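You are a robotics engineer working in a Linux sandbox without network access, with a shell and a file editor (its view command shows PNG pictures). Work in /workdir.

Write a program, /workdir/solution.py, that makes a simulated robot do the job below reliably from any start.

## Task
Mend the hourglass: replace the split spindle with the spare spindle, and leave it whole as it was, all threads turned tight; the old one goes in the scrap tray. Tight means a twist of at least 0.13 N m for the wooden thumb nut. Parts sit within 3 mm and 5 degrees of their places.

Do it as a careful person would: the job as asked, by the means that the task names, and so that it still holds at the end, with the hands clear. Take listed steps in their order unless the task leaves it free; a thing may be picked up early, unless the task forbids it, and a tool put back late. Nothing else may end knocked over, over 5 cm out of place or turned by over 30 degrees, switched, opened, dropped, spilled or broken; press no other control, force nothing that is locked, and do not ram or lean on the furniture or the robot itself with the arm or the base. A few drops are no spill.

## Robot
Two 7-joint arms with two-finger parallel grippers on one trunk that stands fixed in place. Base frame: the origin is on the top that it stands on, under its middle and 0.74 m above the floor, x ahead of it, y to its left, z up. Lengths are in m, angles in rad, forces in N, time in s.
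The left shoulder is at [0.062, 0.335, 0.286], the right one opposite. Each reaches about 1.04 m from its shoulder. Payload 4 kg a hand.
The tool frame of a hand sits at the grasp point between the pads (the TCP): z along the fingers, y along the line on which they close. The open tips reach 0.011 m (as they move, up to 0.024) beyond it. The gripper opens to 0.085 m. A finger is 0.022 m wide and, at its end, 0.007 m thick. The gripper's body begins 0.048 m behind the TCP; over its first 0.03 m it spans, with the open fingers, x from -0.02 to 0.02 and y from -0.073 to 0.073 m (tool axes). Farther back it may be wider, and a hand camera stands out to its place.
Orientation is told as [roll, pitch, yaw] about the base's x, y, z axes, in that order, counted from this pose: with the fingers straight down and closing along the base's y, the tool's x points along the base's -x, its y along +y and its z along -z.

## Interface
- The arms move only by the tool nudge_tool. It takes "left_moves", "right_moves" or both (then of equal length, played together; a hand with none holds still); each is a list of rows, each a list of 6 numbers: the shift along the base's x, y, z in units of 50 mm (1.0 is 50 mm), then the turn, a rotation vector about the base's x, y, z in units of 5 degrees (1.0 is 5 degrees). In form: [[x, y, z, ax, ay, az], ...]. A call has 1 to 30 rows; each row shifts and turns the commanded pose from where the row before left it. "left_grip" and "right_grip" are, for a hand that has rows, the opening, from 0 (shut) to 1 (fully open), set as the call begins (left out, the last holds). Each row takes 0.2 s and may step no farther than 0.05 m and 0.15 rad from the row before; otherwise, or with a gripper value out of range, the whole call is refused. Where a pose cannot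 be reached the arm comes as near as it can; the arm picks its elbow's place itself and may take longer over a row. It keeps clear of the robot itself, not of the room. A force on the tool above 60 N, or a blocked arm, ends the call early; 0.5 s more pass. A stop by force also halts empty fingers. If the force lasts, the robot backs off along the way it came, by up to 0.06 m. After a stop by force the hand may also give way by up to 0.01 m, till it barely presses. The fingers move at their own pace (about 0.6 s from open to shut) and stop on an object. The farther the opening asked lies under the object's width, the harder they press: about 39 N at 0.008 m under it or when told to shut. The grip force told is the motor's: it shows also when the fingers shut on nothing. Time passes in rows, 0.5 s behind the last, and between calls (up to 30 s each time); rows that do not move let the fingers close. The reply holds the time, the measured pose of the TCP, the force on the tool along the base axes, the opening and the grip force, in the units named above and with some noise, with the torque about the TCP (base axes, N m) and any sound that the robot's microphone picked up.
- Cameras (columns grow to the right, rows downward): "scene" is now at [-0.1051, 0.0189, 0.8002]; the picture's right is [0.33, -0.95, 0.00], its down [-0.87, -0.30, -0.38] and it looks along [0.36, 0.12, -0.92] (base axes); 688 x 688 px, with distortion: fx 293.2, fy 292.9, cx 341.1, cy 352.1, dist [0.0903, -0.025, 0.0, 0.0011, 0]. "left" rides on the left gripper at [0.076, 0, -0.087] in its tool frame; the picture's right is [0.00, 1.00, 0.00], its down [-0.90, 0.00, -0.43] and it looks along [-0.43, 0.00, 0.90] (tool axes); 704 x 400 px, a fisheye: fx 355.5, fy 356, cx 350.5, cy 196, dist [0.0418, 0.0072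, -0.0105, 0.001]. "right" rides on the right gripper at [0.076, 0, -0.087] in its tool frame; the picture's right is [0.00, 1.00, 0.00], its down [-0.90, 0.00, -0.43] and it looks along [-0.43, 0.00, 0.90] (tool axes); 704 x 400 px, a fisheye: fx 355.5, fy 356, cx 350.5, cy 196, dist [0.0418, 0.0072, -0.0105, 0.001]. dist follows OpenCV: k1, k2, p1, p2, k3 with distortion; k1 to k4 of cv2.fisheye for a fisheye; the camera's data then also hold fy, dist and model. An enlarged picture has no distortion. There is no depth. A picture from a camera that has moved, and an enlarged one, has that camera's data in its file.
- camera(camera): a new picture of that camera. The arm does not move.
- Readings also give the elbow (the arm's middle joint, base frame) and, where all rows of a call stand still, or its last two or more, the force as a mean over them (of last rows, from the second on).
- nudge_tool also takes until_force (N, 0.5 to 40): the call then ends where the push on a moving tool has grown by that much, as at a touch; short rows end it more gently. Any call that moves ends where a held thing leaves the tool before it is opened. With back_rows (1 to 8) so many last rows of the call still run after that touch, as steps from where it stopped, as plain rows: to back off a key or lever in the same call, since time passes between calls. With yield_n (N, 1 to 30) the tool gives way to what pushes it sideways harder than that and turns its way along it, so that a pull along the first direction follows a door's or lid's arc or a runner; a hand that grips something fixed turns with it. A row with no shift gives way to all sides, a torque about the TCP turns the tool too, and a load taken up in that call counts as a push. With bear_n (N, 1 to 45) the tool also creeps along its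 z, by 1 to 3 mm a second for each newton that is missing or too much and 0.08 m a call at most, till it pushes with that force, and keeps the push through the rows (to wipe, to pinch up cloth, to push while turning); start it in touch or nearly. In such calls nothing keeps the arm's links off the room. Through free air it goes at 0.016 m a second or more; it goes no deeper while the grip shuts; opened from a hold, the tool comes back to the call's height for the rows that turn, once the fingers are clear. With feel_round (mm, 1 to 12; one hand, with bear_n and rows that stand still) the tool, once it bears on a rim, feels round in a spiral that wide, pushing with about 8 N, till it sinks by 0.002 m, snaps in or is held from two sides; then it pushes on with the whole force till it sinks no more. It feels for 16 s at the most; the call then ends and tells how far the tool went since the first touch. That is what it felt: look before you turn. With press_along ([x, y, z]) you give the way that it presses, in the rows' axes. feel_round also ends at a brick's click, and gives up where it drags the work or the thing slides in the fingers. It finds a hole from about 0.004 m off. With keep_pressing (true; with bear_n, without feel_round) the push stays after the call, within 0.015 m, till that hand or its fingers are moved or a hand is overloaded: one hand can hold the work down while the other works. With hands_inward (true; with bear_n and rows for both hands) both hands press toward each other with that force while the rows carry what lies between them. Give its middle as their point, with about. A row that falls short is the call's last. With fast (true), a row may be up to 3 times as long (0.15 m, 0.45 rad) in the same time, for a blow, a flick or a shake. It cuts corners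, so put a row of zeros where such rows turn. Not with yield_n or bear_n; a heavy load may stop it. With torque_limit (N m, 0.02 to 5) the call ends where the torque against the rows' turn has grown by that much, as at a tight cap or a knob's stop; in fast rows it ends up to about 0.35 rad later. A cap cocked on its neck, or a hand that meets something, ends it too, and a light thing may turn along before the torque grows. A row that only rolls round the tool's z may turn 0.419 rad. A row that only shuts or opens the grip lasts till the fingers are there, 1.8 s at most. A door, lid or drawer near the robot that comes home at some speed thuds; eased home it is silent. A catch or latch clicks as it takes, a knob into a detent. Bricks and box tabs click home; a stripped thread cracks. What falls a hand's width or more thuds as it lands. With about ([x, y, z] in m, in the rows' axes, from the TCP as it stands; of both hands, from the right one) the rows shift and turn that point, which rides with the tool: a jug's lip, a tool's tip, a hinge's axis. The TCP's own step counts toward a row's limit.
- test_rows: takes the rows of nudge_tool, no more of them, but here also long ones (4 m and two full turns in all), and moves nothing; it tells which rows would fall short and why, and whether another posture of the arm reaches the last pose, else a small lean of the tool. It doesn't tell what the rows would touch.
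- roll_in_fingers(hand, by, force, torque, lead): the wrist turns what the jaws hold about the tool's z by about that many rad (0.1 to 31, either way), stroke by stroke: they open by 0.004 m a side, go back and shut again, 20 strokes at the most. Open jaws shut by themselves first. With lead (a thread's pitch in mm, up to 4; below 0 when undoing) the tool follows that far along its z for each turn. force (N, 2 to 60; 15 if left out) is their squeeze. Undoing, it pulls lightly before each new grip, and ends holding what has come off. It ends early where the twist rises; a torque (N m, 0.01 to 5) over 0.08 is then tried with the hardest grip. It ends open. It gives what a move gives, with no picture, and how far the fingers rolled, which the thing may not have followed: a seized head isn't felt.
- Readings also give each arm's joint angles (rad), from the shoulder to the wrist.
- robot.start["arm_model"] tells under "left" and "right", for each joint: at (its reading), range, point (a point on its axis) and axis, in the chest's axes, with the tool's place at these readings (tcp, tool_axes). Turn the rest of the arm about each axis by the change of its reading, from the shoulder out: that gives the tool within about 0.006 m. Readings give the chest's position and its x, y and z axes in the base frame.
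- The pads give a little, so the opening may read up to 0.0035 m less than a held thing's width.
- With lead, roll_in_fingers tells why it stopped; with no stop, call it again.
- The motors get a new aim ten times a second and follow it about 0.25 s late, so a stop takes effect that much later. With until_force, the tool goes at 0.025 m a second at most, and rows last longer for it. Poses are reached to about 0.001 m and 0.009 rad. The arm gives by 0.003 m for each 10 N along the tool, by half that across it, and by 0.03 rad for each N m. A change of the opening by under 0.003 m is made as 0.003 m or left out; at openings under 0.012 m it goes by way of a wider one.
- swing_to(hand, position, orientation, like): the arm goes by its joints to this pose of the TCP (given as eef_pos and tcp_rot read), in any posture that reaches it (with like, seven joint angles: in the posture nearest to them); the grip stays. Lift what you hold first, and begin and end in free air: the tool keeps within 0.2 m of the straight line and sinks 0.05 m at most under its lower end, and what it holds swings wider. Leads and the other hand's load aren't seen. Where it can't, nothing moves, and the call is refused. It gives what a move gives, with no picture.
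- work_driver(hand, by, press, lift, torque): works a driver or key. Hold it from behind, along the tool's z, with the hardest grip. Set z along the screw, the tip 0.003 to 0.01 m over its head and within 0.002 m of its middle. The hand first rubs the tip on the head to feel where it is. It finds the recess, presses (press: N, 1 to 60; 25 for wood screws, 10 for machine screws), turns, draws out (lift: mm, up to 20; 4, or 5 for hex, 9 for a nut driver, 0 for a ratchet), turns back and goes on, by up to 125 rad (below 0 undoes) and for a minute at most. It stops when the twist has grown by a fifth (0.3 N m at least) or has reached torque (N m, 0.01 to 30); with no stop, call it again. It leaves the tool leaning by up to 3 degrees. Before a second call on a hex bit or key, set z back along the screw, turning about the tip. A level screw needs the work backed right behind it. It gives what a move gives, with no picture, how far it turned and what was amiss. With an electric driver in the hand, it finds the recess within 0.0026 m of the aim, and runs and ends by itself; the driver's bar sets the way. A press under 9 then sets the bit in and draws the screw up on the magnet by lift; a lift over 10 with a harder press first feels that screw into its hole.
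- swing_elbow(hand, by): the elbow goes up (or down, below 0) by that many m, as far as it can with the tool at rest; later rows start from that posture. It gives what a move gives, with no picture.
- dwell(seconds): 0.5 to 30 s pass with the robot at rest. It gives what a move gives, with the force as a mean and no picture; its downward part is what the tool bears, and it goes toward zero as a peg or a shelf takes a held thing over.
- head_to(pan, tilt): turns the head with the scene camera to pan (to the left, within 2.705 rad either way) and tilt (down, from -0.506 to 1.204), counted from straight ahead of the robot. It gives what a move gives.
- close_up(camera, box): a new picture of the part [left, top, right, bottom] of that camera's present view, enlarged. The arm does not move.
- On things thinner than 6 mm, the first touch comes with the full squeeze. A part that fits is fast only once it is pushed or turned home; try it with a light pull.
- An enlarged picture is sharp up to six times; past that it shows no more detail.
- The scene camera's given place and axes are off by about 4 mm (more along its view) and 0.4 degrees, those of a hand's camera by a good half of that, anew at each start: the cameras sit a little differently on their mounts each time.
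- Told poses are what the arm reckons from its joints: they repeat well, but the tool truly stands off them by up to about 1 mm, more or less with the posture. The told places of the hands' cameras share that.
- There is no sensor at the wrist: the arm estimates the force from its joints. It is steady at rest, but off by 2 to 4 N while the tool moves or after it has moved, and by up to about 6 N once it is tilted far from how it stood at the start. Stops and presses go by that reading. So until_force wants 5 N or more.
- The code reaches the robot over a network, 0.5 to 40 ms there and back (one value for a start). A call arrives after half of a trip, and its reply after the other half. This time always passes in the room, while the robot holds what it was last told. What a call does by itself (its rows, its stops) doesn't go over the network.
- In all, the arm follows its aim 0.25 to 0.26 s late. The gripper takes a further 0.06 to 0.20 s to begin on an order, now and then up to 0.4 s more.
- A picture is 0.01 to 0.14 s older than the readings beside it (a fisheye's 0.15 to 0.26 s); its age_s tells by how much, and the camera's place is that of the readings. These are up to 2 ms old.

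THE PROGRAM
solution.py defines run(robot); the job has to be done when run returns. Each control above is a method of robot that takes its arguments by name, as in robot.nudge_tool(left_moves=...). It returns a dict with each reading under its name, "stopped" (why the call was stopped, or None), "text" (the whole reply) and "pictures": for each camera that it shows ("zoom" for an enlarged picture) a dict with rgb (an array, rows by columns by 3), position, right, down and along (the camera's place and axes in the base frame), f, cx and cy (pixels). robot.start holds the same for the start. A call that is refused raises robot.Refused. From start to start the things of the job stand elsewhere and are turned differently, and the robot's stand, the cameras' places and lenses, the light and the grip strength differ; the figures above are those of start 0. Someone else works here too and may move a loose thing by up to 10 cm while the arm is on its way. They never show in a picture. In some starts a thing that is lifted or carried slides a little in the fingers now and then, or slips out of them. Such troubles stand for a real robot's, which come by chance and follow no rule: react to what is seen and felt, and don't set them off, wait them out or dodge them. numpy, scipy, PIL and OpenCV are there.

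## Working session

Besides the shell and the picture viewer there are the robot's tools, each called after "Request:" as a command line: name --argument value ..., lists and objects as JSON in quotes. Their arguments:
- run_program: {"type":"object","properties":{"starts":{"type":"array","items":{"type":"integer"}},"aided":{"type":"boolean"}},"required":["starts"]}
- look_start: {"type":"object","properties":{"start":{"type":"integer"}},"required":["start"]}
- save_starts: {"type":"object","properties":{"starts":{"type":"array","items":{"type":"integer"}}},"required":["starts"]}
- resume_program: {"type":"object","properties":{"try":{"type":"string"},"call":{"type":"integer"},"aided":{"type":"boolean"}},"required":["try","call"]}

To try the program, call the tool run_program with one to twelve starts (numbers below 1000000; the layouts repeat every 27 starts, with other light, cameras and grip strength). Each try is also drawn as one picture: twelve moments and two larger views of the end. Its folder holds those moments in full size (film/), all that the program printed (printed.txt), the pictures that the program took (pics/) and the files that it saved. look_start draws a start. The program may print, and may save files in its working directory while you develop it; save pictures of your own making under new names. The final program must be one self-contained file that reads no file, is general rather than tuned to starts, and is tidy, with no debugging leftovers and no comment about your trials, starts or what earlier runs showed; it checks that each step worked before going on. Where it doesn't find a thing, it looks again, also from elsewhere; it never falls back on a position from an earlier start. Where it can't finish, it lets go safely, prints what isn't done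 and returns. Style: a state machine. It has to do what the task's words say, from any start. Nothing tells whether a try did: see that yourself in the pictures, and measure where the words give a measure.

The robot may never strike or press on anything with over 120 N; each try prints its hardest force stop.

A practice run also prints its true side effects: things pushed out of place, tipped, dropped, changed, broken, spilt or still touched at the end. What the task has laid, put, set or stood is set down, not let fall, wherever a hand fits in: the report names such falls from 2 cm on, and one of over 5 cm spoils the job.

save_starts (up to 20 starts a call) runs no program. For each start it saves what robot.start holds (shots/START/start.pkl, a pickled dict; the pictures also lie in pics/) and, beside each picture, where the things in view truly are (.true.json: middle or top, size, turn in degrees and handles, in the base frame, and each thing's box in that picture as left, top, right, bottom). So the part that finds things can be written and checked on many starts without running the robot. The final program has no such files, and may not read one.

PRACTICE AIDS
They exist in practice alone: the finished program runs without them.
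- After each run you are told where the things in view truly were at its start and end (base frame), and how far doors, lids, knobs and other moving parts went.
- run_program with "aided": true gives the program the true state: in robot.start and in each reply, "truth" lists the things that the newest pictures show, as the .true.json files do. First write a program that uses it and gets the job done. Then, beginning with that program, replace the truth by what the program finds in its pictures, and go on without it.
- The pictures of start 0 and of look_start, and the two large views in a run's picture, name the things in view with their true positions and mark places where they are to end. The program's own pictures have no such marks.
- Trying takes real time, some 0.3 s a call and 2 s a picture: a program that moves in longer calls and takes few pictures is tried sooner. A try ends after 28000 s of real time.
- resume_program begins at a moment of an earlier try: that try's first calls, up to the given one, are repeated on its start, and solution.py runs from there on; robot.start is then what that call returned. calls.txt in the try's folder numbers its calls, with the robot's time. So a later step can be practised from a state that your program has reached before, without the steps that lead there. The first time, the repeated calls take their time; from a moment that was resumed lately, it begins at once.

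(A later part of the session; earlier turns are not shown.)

```bash
cd /workdir && cat src/f_plan.py src/g_arm.py
```

```text
# ---------------------------------------------------------------- plans

# The TCP's height over a gripped nut's foot, the top's upper face and the spindles' upper ends.
NUT_GRIP, KNOB_GRIP, SPARE_GRIP, SPLIT_GRIP = 0.027, 0.0265, -0.008, 0.009
# The TCP's heights for looking at the hourglass, a nut or the top on the table and the tray, and for carrying.
LOOK_HEIGHT, NUT_LOOK_HEIGHT, TOP_LOOK_HEIGHT, TRAY_LOOK_HEIGHT = 0.225, 0.062, 0.078, 0.25
CARRY_HEIGHT, SPINDLE_CARRY_HEIGHT = 0.235, 0.32
# Openings of the fingers.
NUT_WIDTH, NUT_LIGHT, NUT_FIRM, NUT_CLEAR = 0.0212, 0.018, 0.0148, 0.034
SPINDLE_WIDTH, SPINDLE_LIGHT, SPINDLE_CLEAR = 0.0143, 0.011, 0.028
KNOB_WIDTH, KNOB_CLEAR = 0.0255, 0.04
SHUT, OPEN = 0.0, 0.085
# Balls in the tool frame that cover a held part.
NUT_LOAD = [(0, 0, 0.016, 0.014)]
TOP_LOAD = [(*(0.052 * heading(a))[:2], 0.032, 0.014) for a in np.arange(16) * TAU / 16]
SPINDLE_LOAD = [(0, 0, z, 0.012) for z in np.linspace(0.03, 0.12, 6)]


def best_of(plans):
    return max(filter(None, plans), key=lambda plan: plan["merit"], default=None)


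def stroke_range(bench, hand, rod, other):
    return bench.roll_range(hand, rod, PLATE_TOP + NUT_GRIP, NUT_CLEAR, other=other, ignore=["hourglass"])


def hold_path(rod, toward, lean, hand):
    """From travel height to a slanted grip on a spindle's waist, with the camera underneath."""
    waist = at(rod, 0.075)
    pose = leaning(waist, toward, lean, within_stops(hand, waist + 0.25 * heading(toward), toward))
    back = -tool_axes(pose)[:, 2]
    ready = moved(pose, 0.075 * back + 0.02 * heading(toward))
    return [raised(ready, TRAVEL_HEIGHT), ready, moved(pose, 0.045 * back), moved(pose, 0.013 * back)]


def hold_options(bench, helper, glass):
    """The best few ways (merit, rod, path) to a grip on a spindle that leave the other hand room at the other rods."""
    worker, rods, options = other_hand(helper), rod_places(glass, 0), []
    for k, offset, lean in itertools.product(range(3), np.radians(np.arange(-48, 49, 6)), np.radians([44, 52, 60])):
        path = hold_path(rods[k], glass[2] + k * TAU / 3 + offset, lean, helper)
        if bench.gaps(helper, path, SPINDLE_CLEAR, ignore=[f"hourglass rod {k}"]).min() > 0:
            room = bench.room(helper, path, SPINDLE_CLEAR, other=rest_pose(worker), ignore=[f"hourglass rod {k}"])
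            far_room = bench.room(helper, path, SPINDLE_CLEAR, ignore=["hourglass"])
            if room > 0:
                merit = 20 * min(far_room, 0.03) + 60 * min(room, 0.004) - 0.5 * offset ** 2 - abs(lean - 0.9)
                options.append((merit, k, path))
    for merit, k, path in sorted(options, key=lambda option: -option[0])[:10]:
        spans = [np.ptp(stroke_range(bench, worker, rod, path[-1])) for rod in rods[:k] + rods[k + 1:]]
        outlook = bench.roll_range(worker, glass, LOOK_HEIGHT, OPEN, other=path[1], ignore=["hourglass"])
        if min(spans) > 1.2 and np.ptp(outlook) > 0.3:
            yield merit + 0.2 * np.mean(spans), k, path


def can_park(bench, hand, other):
    """Whether a hand can reach bare places on the table."""
    poses = [upright(spot, NUT_GRIP, middle_roll(hand, spot) + roll)
             for spot in bench.spots(0.026, other)[::11] for roll in (-1.6, 0, 1.6)]
    return (bench.gaps(hand, poses, KNOB_CLEAR, other=other) > 0.006).sum() > 5


def plan_hold(bench, glass, home, nuts, parking):
    """How one hand steadies the hourglass by a spindle while the other turns the nuts of the other two rods.

    nuts are those still to be turned; with parking, they go onto the table. The plan's spin is the angle by which
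    the hourglass has to be turned first; home is the bearing at which it belongs.
    """
    plans = []
    for twist in (0, 0.35, -0.35, 0.7, -0.7, 1.05):
        bench.put_hourglass(glass + [0, 0, twist])
        for helper in SIDE:
            for merit, rod, path in hold_options(bench, helper, glass + [0, 0, twist]):
                if parking and not can_park(bench, other_hand(helper), path[-1]):
                    continue
                for third in (0, 1, -1):
                    spin, served = wrap(twist + third * TAU / 3), nuts - {(rod - third) % 3}
                    bother = 0.4 * (abs(spin) > 0.1) + 0.2 * (abs(wrap(glass[2] + spin - home)) > 0.2)
                    if served:
                        plans.append(dict(merit=merit + 2 * len(served) - bother, hand=helper, rod=rod, path=path,
                                          spin=spin, nuts=served))
        if plans:
            break
    bench.put_hourglass(glass)
    return best_of(plans)


def plan_turning(bench, hand, glass, angle):
    """The grip on the knob with which a hand turns the hourglass by this angle, or as far as it can."""
    low, high = bench.roll_range(hand, glass, PLATE_TOP + KNOB_GRIP, KNOB_CLEAR, other=rest_pose(other_hand(hand)),
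                                 ignore=["hourglass"])
    angle = np.clip(angle, low - high, high - low)
    if high > low:
        return dict(merit=high - low + np.linalg.norm(glass[:2] - shoulder(hand)[:2]), hand=hand, angle=angle,
                    grip=upright(glass, PLATE_TOP + KNOB_GRIP, (low + high - angle) / 2))
    return None


def plan_parking(bench, hand, start, radius, grip_height, load, other):
    """A bare spot to which a gripped part can be taken from start, as the pose in which it is let go of."""
    details = dict(other=other, load=load)
    for margin in (0.018, 0.006):
        for spot in bench.spots(radius + margin / 3, start):
            end, room = bench.grip_at(hand, spot, grip_height, KNOB_CLEAR, start[5], other=other)
            if room > margin and bench.room(hand, [raised(end, TRAVEL_HEIGHT), end], KNOB_CLEAR, **details) > margin:
                route = bench.route(hand, start, end, CARRY_HEIGHT, KNOB_WIDTH, **details)
                if route:
                    return dict(merit=10 * margin - np.linalg.norm(spot - start[:2]), hand=hand, grip=start,
                                route=route, end=end)
    return None


def plan_lifting(bench, hand, glass):
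    """The grip on the top's knob and the way to a bare spot."""
    other = rest_pose(other_hand(hand))
    grip, room = bench.grip_at(hand, glass, PLATE_TOP + KNOB_GRIP, KNOB_CLEAR, middle_roll(hand, glass), other=other,
                               ignore=["hourglass"])
    if room > 0:
        return plan_parking(bench, hand, grip, PLATE_RADIUS + 0.003, PLATE_THICKNESS + KNOB_GRIP, TOP_LOAD, other)
    return None


def plan_capping(bench, hand, glass, top):
    """The grip on the lying top's knob and the pose in which the top is back on its rods."""
    plans, other = [], rest_pose(other_hand(hand))
    empty, laden = dict(other=other, ignore=["top"]), dict(other=other, ignore=["top", "hourglass"], load=TOP_LOAD)
    for roll in middle_roll(hand, top) + np.linspace(-2.6, 2.6, 27):
        grip = upright(top, PLATE_THICKNESS + KNOB_GRIP, roll)
        seat = upright(glass, PLATE_TOP + KNOB_GRIP, within_stops(hand, glass, roll + glass[2] - top[2]))
        outlook = raised(grip, TOP_LOOK_HEIGHT)
        room = min(bench.room(hand, [raised(grip, TRAVEL_HEIGHT), outlook], OPEN, **empty),
                   bench.room(hand, [outlook, grip], KNOB_CLEAR, **empty),
                   bench.room(hand, [outlook, raised(grip, CARRY_HEIGHT)], KNOB_WIDTH, **laden),
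                   bench.gaps(hand, seat, OPEN, **laden).min())
        route = room > 0 and bench.route(hand, grip, seat, CARRY_HEIGHT, KNOB_WIDTH, **laden)
        if route:
            merit = min(room, 0.02) - 0.002 * abs(seat[5] - roll) - 0.001 * abs(seat[5] - middle_roll(hand, glass))
            plans.append(dict(merit=merit, hand=hand, grip=grip, route=route, seat=seat))
    return best_of(plans)


def spindle_grips(bench, hand, glass, k, z):
    """Upright grips on the head of spindle k that keep the fingers off the glass, the squarest first."""
    rod, options = rod_places(glass, 0)[k], []
    for side, offset in itertools.product((0, np.pi), (0, -0.25, 0.25)):
        grip = upright(rod, z, within_stops(hand, rod, glass[2] + k * TAU / 3 + side + offset))
        if bench.room(hand, [raised(grip, TRAVEL_HEIGHT), grip], SPINDLE_CLEAR, other=rest_pose(other_hand(hand)),
                      ignore=[f"hourglass rod {k}"]) > 0:
            options.append((abs(offset) + 0.05 * abs(grip[5] - middle_roll(hand, rod)), grip))
    return [grip for _, grip in sorted(options, key=lambda option: option[0])]


def lay_path(tray, toward, lean, roll):
    """Poses that set a spindle's foot in the tray and let it swivel in the fingers until it lies."""
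    hinge = SPLIT_GRIP + 0.006
    length = SPINDLE_LENGTH - 0.006
    foot = at(tray, 0.009) - 0.056 * heading(toward)
    poses = []
    for share in np.linspace(0, 1, 9):
        slope = lean + share * (np.radians(86.5) - lean)
        head = foot + length * (np.sin(slope) * heading(toward) + np.cos(slope) * UP)
        pose = leaning(head, toward, lean * (1 - share), roll)
        poses.append(moved(pose, -hinge * tool_axes(pose)[:, 2]))
    return poses


def over_tray(hand, tray):
    """From where a hand looks at the tray: a little to the side that is away from the other arm."""
    return at(tray, 0) + 0.025 * heading(bearing(at(tray, 0) - shoulder(other_hand(hand))))


def plan_laying(bench, hand, start, tray):
    """With a spindle in the hand: the ways from start to over the tray, on down to it, and through the laying."""
    plans, details = [], dict(other=rest_pose(other_hand(hand)), ignore=["tray"])
    for toward in tray[2] + np.add.outer((0, np.pi), (0, -0.3, 0.3)).ravel():
        for side, lean in itertools.product((0, np.pi), (0.7, 0.56, 0.44)):
            roll = within_stops(hand, tray, toward + side)
            laying = lay_path(tray, toward, lean, roll)
            descent = [upright(over_tray(hand, tray), TRAY_LOOK_HEIGHT, roll), raised(laying[0], 0.2),
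                       moved(laying[0], 0.012 * UP)]
            room = min(bench.room(hand, laying + [raised(laying[-1], TRAVEL_HEIGHT)], SPINDLE_CLEAR, **details),
                       bench.room(hand, descent, SPINDLE_WIDTH, load=SPINDLE_LOAD, **details))
            route = room > 0 and bench.route(hand, start, descent[0], SPINDLE_CARRY_HEIGHT, SPINDLE_WIDTH,
                                             load=SPINDLE_LOAD, **details)
            if route:
                askew = abs(np.sin(toward - tray[2]))
                merit = min(room, 0.02) + 0.08 * lean - 0.001 * abs(roll - start[5]) - 0.02 * askew
                plans.append(dict(merit=merit, route=route, descent=descent, laying=laying))
    return best_of(plans)


def plan_pulling(bench, hand, glass, k, tray):
    """A grip on the split spindle with which the hand can also lay it in the tray."""
    for grip in spindle_grips(bench, hand, glass, k, SPINDLE_TOP + SPLIT_GRIP)[:3]:
        laying = plan_laying(bench, hand, grip, tray)
        if laying:
            return dict(merit=laying["merit"], hand=hand, grip=grip)
    return None


def plan_fetching(bench, hand, glass, k, spare):
    """The grip on the spare in its block and the grip with which it ends on rod k."""
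    plans, details = [], dict(other=rest_pose(other_hand(hand)), ignore=["spare"])
    for seat in spindle_grips(bench, hand, glass, k, SPINDLE_TOP + SPARE_GRIP)[:3]:
        for roll in middle_roll(hand, spare) + np.linspace(-2.6, 2.6, 27):
            grip = upright(spare, SPARE_TOP + SPARE_GRIP, roll)
            room = bench.room(hand, [raised(grip, TRAVEL_HEIGHT), grip], NUT_CLEAR, **details)
            route = room > 0 and bench.route(hand, grip, seat, SPINDLE_CARRY_HEIGHT, SPINDLE_WIDTH, load=SPINDLE_LOAD,
                                             **details)
            if route:
                merit = min(room, 0.02) - 0.002 * abs(roll - seat[5])
                plans.append(dict(merit=merit, hand=hand, grip=grip, route=route, seat=seat))
        if plans:
            break
    return best_of(plans)


def plan_setting(bench, hand, glass, k, spot):
    """The grip on a nut that stands on the table and the way to rod k."""
    plans, details = [], dict(other=rest_pose(other_hand(hand)), ignore=[f"nut {k}"])
    rod = rod_places(glass, 0)[k]
    low, high = stroke_range(bench, hand, rod, details["other"])
    for roll in middle_roll(hand, spot) + np.linspace(-2.5, 2.5, 15):
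        grip, seat = upright(spot, NUT_GRIP, roll), upright(rod, 0, np.clip(roll, low + 0.4, high - 0.4))
        room = bench.room(hand, [raised(grip, TRAVEL_HEIGHT), grip], NUT_CLEAR, **details)
        route = room > 0 and high - low > 0.8 \
            and bench.route(hand, grip, seat, CARRY_HEIGHT, NUT_WIDTH, load=NUT_LOAD, **details)
        if route:
            merit = min(room, 0.02) + 0.001 * (high - low - abs(roll - middle_roll(hand, rod))) - 0.002 * len(route)
            plans.append(dict(merit=merit, hand=hand, grip=grip, route=route))
    return best_of(plans)


def slanted_grip(hand, foot, toward, lean, side):
    """A grip on a nut or a knob with the wrist leaning out toward a bearing; the pads stay upright."""
    tips = foot + (0.003 + 0.011 * np.sin(lean)) * UP - 0.01 * lean * heading(toward)
    pose = leaning(tips, toward, lean, within_stops(hand, foot, toward + side))
    return moved(pose, -0.024 * tool_axes(pose)[:, 2])


def plan_freeing(bench, hand, _glass, name, foot, radius, is_good):
    """A slanted grip on a part that no upright hand can get at, and a shift (x, y, turn) of it that is_good.

    foot is the foot of the nut or the knob, and radius is that of the whole part.
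    """
    options, details = [], dict(other=rest_pose(other_hand(hand)), ignore=[name])
    for slant in itertools.product(np.arange(18) * TAU / 18, (0.2, 0.35, 0.5, 0.7), (0, np.pi)):
        grip = slanted_grip(hand, foot, *slant)
        room = bench.room(hand, [raised(grip, TRAVEL_HEIGHT), grip], NUT_CLEAR, **details)
        if room > 0:
            options.append((min(room, 0.02) - 0.02 * slant[1], grip, slant))
    options = sorted(options, key=lambda option: -option[0])[:6]
    places = [place for place in bench.spots(radius + 0.004, foot, name)[:400] if options and any(
        bench.grip_at(either, place, foot[2] + NUT_GRIP, OPEN, 0, other=rest_pose(other_hand(either)),
                      ignore=[name])[1] > 0.006 for either in SIDE)]
    for place in places[::1 + len(places) // 30]:
        for (merit, grip, (toward, lean, side)), spin in itertools.product(options, (0, 0.6, -0.6, 1.2, -1.2)):
            end = slanted_grip(hand, at(place, foot[2]), toward + spin, lean, side)
            route = [raised(grip, 0.1), raised(end, 0.1)]
            rim = [foot + radius * heading(angle) - grip[:3] for angle in np.arange(16) * TAU / 16]
            load = np.column_stack([rim @ tool_axes(grip), np.full(16, 0.012)])
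            shift = np.array([*(place - foot[:2]), spin])
            if abs(end[5] - grip[5]) < 1.5 \
                    and bench.room(hand, [raised(end, TRAVEL_HEIGHT), end], KNOB_CLEAR, **details) > 0.003 \
                    and bench.room(hand, route, KNOB_WIDTH, load=load, **details) > 0 \
                    and any(is_good(either, shift) for either in SIDE):
                return dict(merit=merit, hand=hand, grip=grip, route=route, end=end, shift=shift)
    return None


# ---------------------------------------------------------------- one arm

class Trouble(Exception):
    """A step did not work."""


class NoRoom(Trouble):
    """Neither hand has room for a step."""


class Blocked(Trouble):
    """An arm did not get to where its plan had room for it."""


class Arm:
    """Moves one arm, keeps track of its commanded pose and takes pictures with its camera."""

    CAMERA_PLACE = np.array([0.076, 0.0, -0.087])
    CAMERA_AXES = np.array([[0.0, 1.0, 0.0], [-0.9, 0.0, -0.43], [-0.43, 0.0, 0.9]]).T
    SMALLEST_SHIFT = 0.0002

    def __init__(self, robot, hand):
        self.robot, self.hand = robot, hand
        self.reply = robot.start
        self.aim = self.pose()
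        self.mount = np.zeros(6)
        self.grey = None            # the table's colour to this camera
        self.way_back = None        # the poses that take the carried part to where it can be let go of

    # ---- readings

    def read(self, name):
        return np.array(self.reply[f"{self.hand}_{name}"], float)

    def axes(self):
        return Rotation.from_euler("xyz", self.read("tcp_rot")).as_matrix() @ np.diag([-1.0, 1.0, -1.0])

    def point(self, offset=(0, 0, 0)):
        """Where a point of the tool frame is."""
        return self.read("eef_pos") + self.axes() @ offset

    def in_fingers(self, point):
        """A point of a gripped part in the tool frame; the fingers have centred it between them."""
        return (point - self.point()) @ self.axes() * [1, 0, 1]

    def pose(self):
        axes = self.axes()
        hinge = np.cross(UP, -axes[:, 2])
        lean = hinge * np.arctan2(np.linalg.norm(hinge), -axes[2, 2]) / max(np.linalg.norm(hinge), 1e-9)
        wrist = self.point((0, 0, -HAND_LENGTH))
        wound = middle_roll(self.hand, wrist) - SIDE[self.hand] * self.read("joint angles")[6]
        return np.array([*self.point(), *lean[:2], wound + wrap(bearing(turn(lean).T @ axes[:, 0]) - wound)])

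    def gap(self):
        return float(self.read("finger_gap"))

    def is_holding(self):
        return self.gap() > 0.006 and self.read("gripper_force") > 5

    # ---- moves

    def swing(self, pose):
        """Goes by the joints to a pose in free air, into the posture that the plans assume."""
        orientation = Rotation.from_matrix(tool_axes(pose) @ np.diag([-1.0, 1.0, -1.0])).as_euler("xyz")
        (joints,), _ = posture(self.hand, pose[None])
        try:
            self.reply = self.robot.swing_to(hand=self.hand, position=pose[:3].tolist(),
                                             orientation=orientation.tolist(), like=joints.tolist())
        except self.robot.Refused:
            raise Blocked(f"the {self.hand} arm finds no way") from None
        self.aim = pose.copy()
        self.check_move()

    def check_move(self):
        """After a stop, or where the arm fell short, the robot goes on from where the hand is."""
        miss = abs(self.pose() - self.aim)
        if self.reply["stopped"] or miss[:3].max() > 0.012 or miss[3:].max() > 0.2:
            self.aim = self.pose()
        if self.reply["stopped"]:
            raise Trouble(f"the {self.hand} arm was stopped ({self.reply['stopped']})")

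    def follow(self, poses, grip=None, force=None):
        """One row for each pose. A force, if given, ends the (straight) move; returns whether it did."""
        poses = np.reshape(poses, (-1, 6))
        for first in range(0, len(poses), 30):
            path = np.vstack([self.aim, poses[first:first + 30]])
            for before, pose in zip(path, path[1:]):
                if np.linalg.norm(pose[:3] - before[:3]) < self.SMALLEST_SHIFT:
                    pose[:3] = before[:3]
            axes = tool_axes(path)
            turns = Rotation.from_matrix(axes[1:] @ axes[:-1].transpose(0, 2, 1)).as_rotvec()
            rows = np.hstack([np.diff(path[:, :3], axis=0) / 0.05, np.degrees(turns) / 5]).round(6)
            orders = {f"{self.hand}_moves": rows.tolist()}
            if grip is not None and first == 0:
                orders[f"{self.hand}_grip"] = min(grip / OPEN, 1.0)
            if force is not None:
                orders["until_force"] = force
            self.reply = self.robot.nudge_tool(**orders)
            self.aim = path[-1]
            if " asked" in (self.reply["stopped"] or ""):
                way = path[-1] - path[0]
                self.aim = path[0] + way * (way @ (self.pose() - path[0])) / max(way @ way, 1e-9)
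                return True
            self.check_move()
        return False

    def glide(self, *corners, step=0.03, grip=None, force=None):
        """Goes through poses in straight lines."""
        legs = [between(a, b, step, 0.13) for a, b in zip((self.aim, *corners), corners)]
        return self.follow(np.vstack([pose for leg in legs for pose in (leg, leg[-1:])]), grip, force)

    def reach(self, *corners, grip=None):
        """Glides through free air and makes sure of having arrived."""
        self.glide(*corners, grip=grip)
        for attempt in range(4):
            miss = abs(self.pose() - corners[-1])
            if miss[:3].max() < 0.002 + 0.0007 * attempt and miss[3:].max() < 0.02 + 0.007 * attempt:
                return
            if attempt:
                self.aim = self.pose()
            self.glide(corners[-1])
        self.aim = self.pose()
        raise Blocked(f"the {self.hand} hand does not reach its place")

    def grip(self, gap):
        self.follow([self.aim, self.aim], gap)

    def twist(self, end, grip):
        """Sets the fingers, then rolls the wrist."""
        self.follow(np.vstack([self.aim, self.aim, between(self.aim, end, 0.01, 0.19)]), grip)

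    def rise(self, z=TRAVEL_HEIGHT):
        if self.aim[2] < z - 0.005:
            self.glide(raised(self.aim, z))

    def travel(self, pose, grip):
        """With an empty hand: across at a safe height and straight down to a pose."""
        change = abs(pose - self.aim)
        if self.aim[2] < LOOK_HEIGHT - 0.005 or np.hypot(*change[:2]) > 0.06 or change[3:].max() > 0.1:
            self.rise()
            self.swing(raised(pose, max(pose[2], TRAVEL_HEIGHT)))
        self.reach(raised(pose, max(pose[2], self.aim[2])), pose, grip=grip)

    def rest(self):
        pose = rest_pose(self.hand)
        if np.linalg.norm(self.aim[:3] - pose[:3]) > 0.01:
            self.rise()
            try:
                self.swing(pose)
            except Blocked:
                self.glide(moved(self.aim, (0, 0.15 * SIDE[self.hand], 0)))
                self.swing(pose)

    def line_up(self, target, z, tip=(0, 0, 0), roll=None):
        """Steers a point of the tool over the target, and comes down to z in ever smaller stages."""
        for height in (max(self.aim[2] - z, 0.005), 0.005, 0.003, 0.002, 0.001, 0.0):
            miss = at(target, 0) - at(self.point(tip), 0)
            twist = 0.0 if roll is None else wrap(roll - self.pose()[5])
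            if np.linalg.norm(miss) < 0.0004 and abs(twist) < 0.005:
                if height < 0.004:
                    break
                if height > 0.005:
                    continue
            share = 1.0 if height > 0.005 else 0.7
            self.glide(raised(moved(self.aim, share * miss, share * twist), z + height), step=0.01)
        if self.aim[2] > z + self.SMALLEST_SHIFT:
            self.glide(raised(self.aim, z))

    def feel_down(self, z):
        """Lowers the hand toward z till something bears it; returns whether anything does."""
        touched = self.follow(between(self.aim, raised(self.aim, z), 0.001, 0.1), force=5)
        return touched or self.point()[2] > z + 0.0015

    def pull_up(self, height, step=0.003):
        """Lifts what is gripped; returns whether it came without a fight."""
        return not self.glide(moved(self.aim, height * UP), step=step, force=12)

    def pick(self, place, z, width, grip=SHUT):
        self.line_up(place, z)
        self.grip(grip)
        self.check_grip(width)

    def check_grip(self, width):
        if abs(self.gap() - width) > 0.003 or not self.is_holding():
            raise Trouble(f"the {self.hand} fingers do not hold the part")

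    def carry(self, route):
        """Lifts a part from where it rests and takes it along a route."""
        self.way_back = [*route[-2:0:-1], raised(self.aim, route[0][2]), self.aim]
        if not self.pull_up(0.02):
            raise Trouble("the part sticks")
        self.reach(raised(self.aim, route[0][2]), *route[1:])

    def set_down(self):
        """Takes the held part to its resting place and lets go of it; returns False if no ground is felt there."""
        *route, place = self.way_back
        self.reach(raised(self.aim, max(self.aim[2], route[0][2])), *route, moved(place, 0.016 * UP))
        self.way_back = [moved(place, 0.016 * UP), place]
        self.feel_down(place[2] - 0.009)
        if self.point()[2] > place[2] + 0.003:
            self.feel_down(place[2] - 0.009)
        if self.point()[2] < place[2] - 0.005:
            return False
        self.way_back = None
        self.grip(self.gap() + 0.014)
        return True

    # ---- pictures

    def look(self, middle, half):
        """An enlarged picture that reaches about half (m) round a point."""
        self.follow([self.aim])
        lens = self.robot.start["pictures"][self.hand]
        local = (middle - self.point(self.CAMERA_PLACE)) @ self.axes() @ self.CAMERA_AXES
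        off_axis = np.arctan2(np.hypot(*local[:2]), local[2])
        pixel = np.array([lens["cx"], lens["cy"]]) + lens["f"] * off_axis * local[:2] / max(np.hypot(*local[:2]), 1e-6)
        size = np.array(lens["rgb"].shape[1::-1])
        reach = min(lens["f"] * np.arctan(half / np.linalg.norm(local)), size[1] / 2)
        pixel = np.clip(pixel, reach, size - reach)
        reply = self.robot.close_up(camera=self.hand, box=[int(v) for v in (*(pixel - reach), *(pixel + reach))])
        return View(reply["pictures"]["zoom"], self.mount)

    def looks(self, middle, half):
        """Pictures of a point: one from here and, for as long as more are asked for, others from elsewhere."""
        start = self.aim
        yield self.look(middle, half)
        for lift, ahead in ((0.012, -0.01), (0.03, 0.008)):
            self.reach(moved(start, lift * UP + ahead * heading(start[5])))
            yield self.look(middle, half)
```

```bash
cd /workdir && sed -n 1,360p src/h_job.py
```

```text
# ---------------------------------------------------------------- the job

class State(enum.Enum):
    SURVEY = "find the things"
    CALIBRATE = "measure the hourglass"
    STEADY = "steady the hourglass"
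    LET_GO = "let go of the hourglass"
    UNSCREW = "take a nut off"
    LIFT_TOP = "take the top off"
    PULL_SPLIT = "take the split spindle off"
    SCRAP = "lay the split spindle in the tray"
    FIT_SPARE = "fit the spare spindle"
    FREE_TOP = "move the top to where a hand can get at it"
    FIT_TOP = "put the top back"
    FREE_NUT = "move a nut to where a hand can get at it"
    SET_NUT = "set a nut on its rod"
    SCREW_ON = "screw a nut tight"
    TURN_BACK = "turn the hourglass back to how it stood"
    INSPECT = "check the hourglass"
    RECOVER = "withdraw the hands"
    GIVE_UP = "let go of everything"
    DONE = "done"


STEPS = [State.CALIBRATE, *[State.UNSCREW] * 3, State.LIFT_TOP, State.PULL_SPLIT, State.SCRAP, State.FIT_SPARE,
         State.FIT_TOP, *[State.SET_NUT] * 3, *[State.SCREW_ON] * 3, State.TURN_BACK, State.INSPECT]
MOST_TROUBLES, MOST_STATES = 10, 120
TIGHT_TORQUE = 0.2
LAST_TURNS = 0.5            # of a nut, made while feeling for its seat


class Job:
    """A state machine: each state is the method of its name, which returns the next state or raises Trouble.

    After any failure the hands withdraw, the table is surveyed anew and the job goes on with what is left to do.
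    """

    def __init__(self, robot):
        self.robot = robot
        self.arms = {hand: Arm(robot, hand) for hand in SIDE}
        self.bench = Bench()
        self.todo = list(STEPS)
        self.overviews = []
        self.head_error = np.zeros(3)
        self.glass = None           # the hourglass's pose
        self.home = None            # the pose in which it belongs
        self.tray = None
        self.spare = None
        self.top = None             # the top's pose while it lies on the table
        self.parked = {}            # for each rod whose nut is on the table, the nut's place
        self.slack = {}             # for each nut that is back on its rod but not tight, the turns that it lacks
        self.split = None           # the rod of the split spindle
        self.hold = None            # the plan by which a hand steadies the hourglass

    def run(self, state=State.SURVEY):
        troubles = 0
        for count in itertools.count():
            if state is State.DONE:
                return
            if troubles > MOST_TROUBLES or count > MOST_STATES:
                state = State.GIVE_UP
            try:
                state = getattr(self, state.name.lower())()
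            except Exception as trouble:
                print(f"Could not {state.value}: {trouble}.")
                troubles += 1
                self.bench.caution += {Blocked: 0.012, NoRoom: -0.008}.get(type(trouble), 0.0)
                state = State.DONE if state is State.GIVE_UP else State.RECOVER

    def next_state(self):
        """The first step that is left to do, or the taking or leaving of the hold that it calls for."""
        if not self.todo:
            return State.DONE
        nuts = self.nuts_to_turn()
        if self.hold and not self.hold["nuts"] & nuts:
            return State.LET_GO
        return State.STEADY if nuts and not self.hold else self.todo[0]

    def tick_off(self):
        self.todo.pop(0)
        self.bench.caution = 0.0

    def nuts_on(self):
        """For each rod that bears its nut, the height of the nut's foot."""
        return {k: PLATE_TOP + THREAD_PITCH * self.slack.get(k, 0) for k in range(3) if k not in self.parked}

    def nuts_to_turn(self):
        return set({State.UNSCREW: self.nuts_on(), State.SCREW_ON: self.slack}.get(self.todo[0], ()))

    def other_arm(self, arm):
        return self.arms[other_hand(arm.hand)]

    def choose(self, planner, *details):
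        """Plans a step for either hand; returns the better placed arm and its plan, with the other arm at rest."""
        plan = best_of(planner(self.bench, hand, self.glass, *details) for hand in SIDE)
        if plan is None:
            raise NoRoom("neither hand has room for it")
        self.arms[other_hand(plan["hand"])].rest()
        return self.arms[plan["hand"]], plan

    # ---- finding the things

    def survey(self):
        for arm in sorted(self.arms.values(), key=lambda arm: -SIDE[arm.hand] * arm.point()[1]):
            arm.rest()
        self.overviews = []
        if State.CALIBRATE in self.todo:
            self.glass = self.find("the hourglass", 0.3, find_hourglass, np.array([0.15, 0, 0]), 0.33, 0.002)
        else:
            view = self.overview(0)
            pose, score = find_hourglass(view, table_colour(view), self.glass, 0.2, 0.0015, self.nuts_on())
            if score > 0.3:
                self.notice_move(pose)
        self.map_bench()
        return self.next_state()

    def overview(self, index):
        """A picture of the table: the first three are from the head, turned each time, and two are from the hands."""
        if index == len(self.overviews) and index < 3:
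            self.robot.head_to(pan=(0.0, 0.6, -0.6)[index], tilt=1.2)
            whole = View(self.robot.camera(camera="scene")["pictures"]["scene"])
            corners = whole.project([(x, y, 0) for x in (-0.25, 0.52) for y in (-0.39, 0.39)])
            corners = np.clip(corners, 0, whole.rgb.shape[1::-1])
            box = [int(v) for v in (*corners.min(0), *corners.max(0))]
            self.overviews.append(View(self.robot.close_up(camera="scene", box=box)["pictures"]["zoom"]))
            self.overviews[-1].place += self.head_error
        elif index == len(self.overviews):
            arm = list(self.arms.values())[index - 3]
            place = (0.2, 0.12 * SIDE[arm.hand])
            arm.travel(upright(place, 0.5, within_stops(arm.hand, place, 0.0)), None)
            self.overviews.append(arm.look(at(place, 0), 0.4))
            arm.rest()
        return self.overviews[index]

    def search(self, least_score, finder, *details):
        """What a finder makes of the first overview in which it scores well enough; None if it does in none."""
        for index in range(5):
            view = self.overview(index)
            found, score = finder(view, table_colour(view), *details)
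            if score > least_score:
                return found
        return None

    def find(self, name, *details):
        found = self.search(*details)
        if found is None:
            raise Trouble(f"{name} is not seen")
        return found

    def map_bench(self):
        view, bench = self.overview(0), self.bench
        grey = table_colour(view)
        bench.bare = np.maximum(bench.bare, find_bare_table(view, grey, bench.chart))
        bench.remove("sheet")
        for k, corners in enumerate(find_printed_sheets(view, grey)):
            bench.put_sheet(f"sheet {k}", corners, self.glass)
        self.place_hourglass(self.glass)
        self.place_tray(self.find("the scrap tray", 0.5, find_tray, (0.12, 0), 0.38))
        if State.FIT_SPARE in self.todo:
            self.spare = self.find("the spare spindle", 0.2, find_spare, (0.12, 0), 0.36, 0.002)
            bench.put("spare", self.spare, 0.009, SPARE_TOP)
            bench.put("spare block", self.spare, 0.04, 0.02)
        if self.top is not None and (place := self.search(0.5, find_lying_top, self.top, self.glass)) is not None:
            self.place_top(np.array([*place, self.top[2]]))
        for k, spot in self.parked.items():
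            others = [(self.glass, 0.07, NUT_MIDDLE), (self.spare, 0.02, SPARE_TOP)] \
                + [(other, 0.015, 0.0) for j, other in self.parked.items() if j != k]
            if (place := self.search(0.25, find_lying_nut, spot, others)) is not None:
                self.place_nut(k, place)

    def notice_move(self, pose):
        """Whether someone has moved the hourglass, to this pose; if so, that is where it now belongs."""
        if np.linalg.norm(pose[:2] - self.glass[:2]) < 0.015:
            return False
        self.home += pose - self.glass
        self.place_hourglass(pose)
        return True

    def place_hourglass(self, pose):
        self.glass = pose
        self.bench.put_hourglass(pose, self.top is None)

    def place_tray(self, pose):
        self.tray = pose
        self.bench.put("tray", rectangle(pose, *TRAY_SIZE[:2]), 0.0, TRAY_SIZE[2])

    def place_top(self, pose):
        self.top = pose
        self.bench.put("top", pose[:2], PLATE_RADIUS, 0.031)

    def place_nut(self, k, place):
        self.parked[k] = place[:2]
        self.bench.put(f"nut {k}", place[:2], 0.022, 0.022)

    def calibrate(self):
        rough = self.glass
        for arm in self.arms.values():
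            self.calibrate_camera(arm)
            arm.rest()
        self.home = self.glass.copy()
        if np.linalg.norm(self.glass[:2] - rough[:2]) < 0.02:
            self.head_error += at(self.glass - rough, 0)
            self.overviews[0].place += at(self.glass - rough, 0)
            self.map_bench()
        self.tick_off()
        return self.next_state()

    def calibrate_camera(self, arm):
        """Looks at the nuts from several sides, to learn both the hourglass's pose and the camera's mount."""
        low, high = self.roll_range_over(arm, LOOK_HEIGHT)
        rolls = (low + high) / 2 + np.array([-1, 0, 1]) * min(2.0, (high - low) / 2)
        arm.travel(upright(self.glass, 0.285, rolls[0]), OPEN)
        views = [arm.look(at(self.glass, NUT_MIDDLE), 0.13)]
        colours = self.bench.chart.lay(views[0], 0.0)[self.bench.bare > 0.015]
        arm.grey = np.median(colours[colours.min(1) > 0], axis=0)
        pose, score = find_hourglass(views[0], arm.grey, self.glass, 0.09, 0.001)
        if score < 0.3:
            raise Trouble("the hourglass is not where it was")
        for roll in rolls:
            arm.reach(upright(pose, LOOK_HEIGHT, roll))
            views.append(arm.look(at(pose, NUT_MIDDLE), 0.08))
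        pose, mount, share = fit_mount(views, arm.grey, pose)
        if share < 0.45:
            raise Trouble("the pictures of the nuts do not agree")
        arm.mount = mount
        self.place_hourglass(pose)

    def roll_range_over(self, arm, z):
        return self.bench.roll_range(arm.hand, self.glass, z, OPEN, other=self.other_arm(arm).aim, ignore=["hourglass"])

    def see_hourglass(self, arm, roll):
        """Measures the hourglass's pose from above, if need be from other sides and higher up; returns the picture."""
        nuts = self.nuts_on()
        for z, half, aside in ((LOOK_HEIGHT, 0.085, 0), (0.33, 0.2, 0), (LOOK_HEIGHT, 0.085, 1.0), (0.33, 0.2, 1.6)):
            low, high = self.roll_range_over(arm, z)
            turned_aside = roll + np.copysign(aside, low + high - 2 * roll)
            arm.travel(upright(self.glass, z, np.clip(turned_aside, low, high)), OPEN)
            view = arm.look(at(self.glass, ROD_TOP), half)
            pose, score = find_hourglass(view, arm.grey, self.glass, half, half / 125, nuts)
            if score > 0.3 and self.notice_move(pose):
                raise Trouble("the hourglass has been moved")
            pose, shares = match_outlines(view, lambda pose: rod_parts(pose, nuts), pose, [0.004, 0.004, 0.06])
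            if score > 0.3 and shares.mean() > 0.35 and z == LOOK_HEIGHT:
                turned = abs(pose[2] - self.glass[2])
                self.place_hourglass(pose)
                if turned > 0.2:
                    raise Trouble("the hourglass has turned")
                return view
        raise Trouble("the hourglass is not seen")

    @staticmethod
    def see_nut(arm, foot):
        """Where the nut stands that is expected with its foot at this point."""
        for view in arm.looks(foot + 0.011 * UP, 0.05):
            chart = Chart(foot, 0.022, 0.0007)
            marks = nut_marks(view, arm.grey, chart, foot[2])
            place, cell = chart.peak(marks)
            place, shares = match_outlines(view, lambda place: [(NUT, at(place, foot[2]))], place, [0.007] * 2)
            if marks[cell] > 0.25 and shares[0] > 0.4:
                return at(place, foot[2])
        raise Trouble("the nut is not where it was")

    def see_tray(self, arm):
        """Measures the tray's pose from above; returns the picture."""
        for view in arm.looks(at(self.tray, 0.015), 0.14):
            pose, share = find_tray(view, arm.grey, self.tray, 0.2)
            if share > 0.5:
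                self.place_tray(pose)
                return view
        raise Trouble("the tray is not where it was")

    def see_spare(self, arm):
        for view in arm.looks(at(self.spare, SPARE_TOP - 0.01), 0.05):
            place, score = find_spare(view, arm.grey, self.spare, 0.03, 0.001)
            place, shares = match_outlines(view, head_parts, place, [0.009] * 2)
            if score > 0.25 and shares.mean() > 0.55:
                return place
        raise Trouble("the spare is not where it was")

    def see_lying_top(self, arm, holes=0.5):
        """The pose of the top on the table; this share of its holes' outlines has to show."""
        def sights(pose):
            return [(view, *part) for part in top_parts(pose, z) + hole_parts(pose, z)]

        z = PLATE_THICKNESS
        for view in arm.looks(at(self.top, z), 0.08):
            place, _ = match_outlines(view, lambda place: top_parts(place, z), self.top[:2], [0.014] * 2)
            for guess in self.top[2] + np.radians([0, 15, -15, 30, -30, 45, -45, 60]):
                angle, _ = match_outlines(view, lambda angle: hole_parts([*place, *angle], z), [guess], [0.15])
                pose, shares = fit_outlines(sights, [*place, *angle], [0.002, 0.002, 0.03])
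                if shares[:2].mean() > 0.45 and shares[2:].mean() >= holes:
                    return pose
        raise Trouble("the top is not where it was")

    def see_part_and_rod(self, arm, shape, length, k):
        """In one picture: the end of rod k and, in the tool frame, the foot of the part that is held over it."""
        rod = rod_places(self.glass, ROD_TOP)[k]
        for view in arm.looks(rod + 0.02 * UP, 0.05):
            chart, foot = Chart(rod, 0.012, 0.0005), arm.point((0, 0, length))
            marks = rod_marks(view, arm.grey, chart)
            end, cell = chart.peak(marks)
            end, end_shares = match_outlines(view, lambda place: [(ROD_END, at(place, ROD_TOP))], end, [0.003] * 2)
            place, shares = match_outlines(view, lambda place: [(shape, at(place, foot[2]))], foot[:2], [0.009] * 2)
            if marks[cell] > 0.35 and min(end_shares[0], shares[0]) > 0.4:
                return end, (at(place, foot[2]) - arm.point()) @ arm.axes()
        raise Trouble("the part and its rod are not both seen")

    # ---- holding and turning the hourglass

    def steady(self):
        plan = plan_hold(self.bench, self.glass, self.home[2], self.nuts_to_turn(), self.todo[0] is State.UNSCREW)
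        if plan is None:
            raise NoRoom("no hand can get at a spindle")
        if abs(plan["spin"]) > 0.1:
            self.turn_hourglass(plan["spin"])
            return State.STEADY
        helper, worker = self.arms[plan["hand"]], self.arms[other_hand(plan["hand"])]
        worker.rest()
        helper.rise()
        helper.swing(plan["path"][0])
        helper.reach(plan["path"][1], grip=SPINDLE_CLEAR)
        rod = rod_places(self.glass, 0)[plan["rod"]]
        self.see_hourglass(worker, middle_roll(worker.hand, self.glass))
        plan["path"] = [moved(pose, rod_places(self.glass, 0)[plan["rod"]] - rod) for pose in plan["path"]]
        self.hold = plan
        helper.reach(plan["path"][2])
        if helper.glide(plan["path"][3], step=0.005, force=8):
            raise Trouble("the steadying hand met something")
        helper.grip(SHUT)
        helper.check_grip(SPINDLE_WIDTH)
        return self.next_state()

    def let_go(self):
        helper, path = self.arms[self.hold["hand"]], self.hold["path"]
        self.other_arm(helper).rest()
        helper.grip(SPINDLE_CLEAR)
        helper.glide(path[2], step=0.01)
        self.hold = None
        helper.glide(path[1], path[0])
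        helper.rest()
        return self.next_state()

    def turn_hourglass(self, angle):
        """Turns the hourglass on its feet, by the knob, and steers it toward its place meanwhile."""
        arm, plan = self.choose(plan_turning, angle)
        self.see_hourglass(arm, plan["grip"][5])
        arm.travel(upright(self.glass, LOOK_HEIGHT, plan["grip"][5]), KNOB_CLEAR)
        arm.pick(self.glass, plan["grip"][2], KNOB_WIDTH)
        most = 0.005 * abs(plan["angle"])
        shift = np.clip((self.home - self.glass)[:2], -most, most)
        arm.glide(moved(arm.aim, at(shift, 0), plan["angle"]))
        self.place_hourglass(self.glass + [*shift, plan["angle"]])
        arm.grip(KNOB_CLEAR)
        arm.reach(raised(arm.aim, LOOK_HEIGHT))
        self.see_hourglass(arm, arm.aim[5])

    def turn_back(self):
        angle = wrap(self.home[2] - self.glass[2])
```

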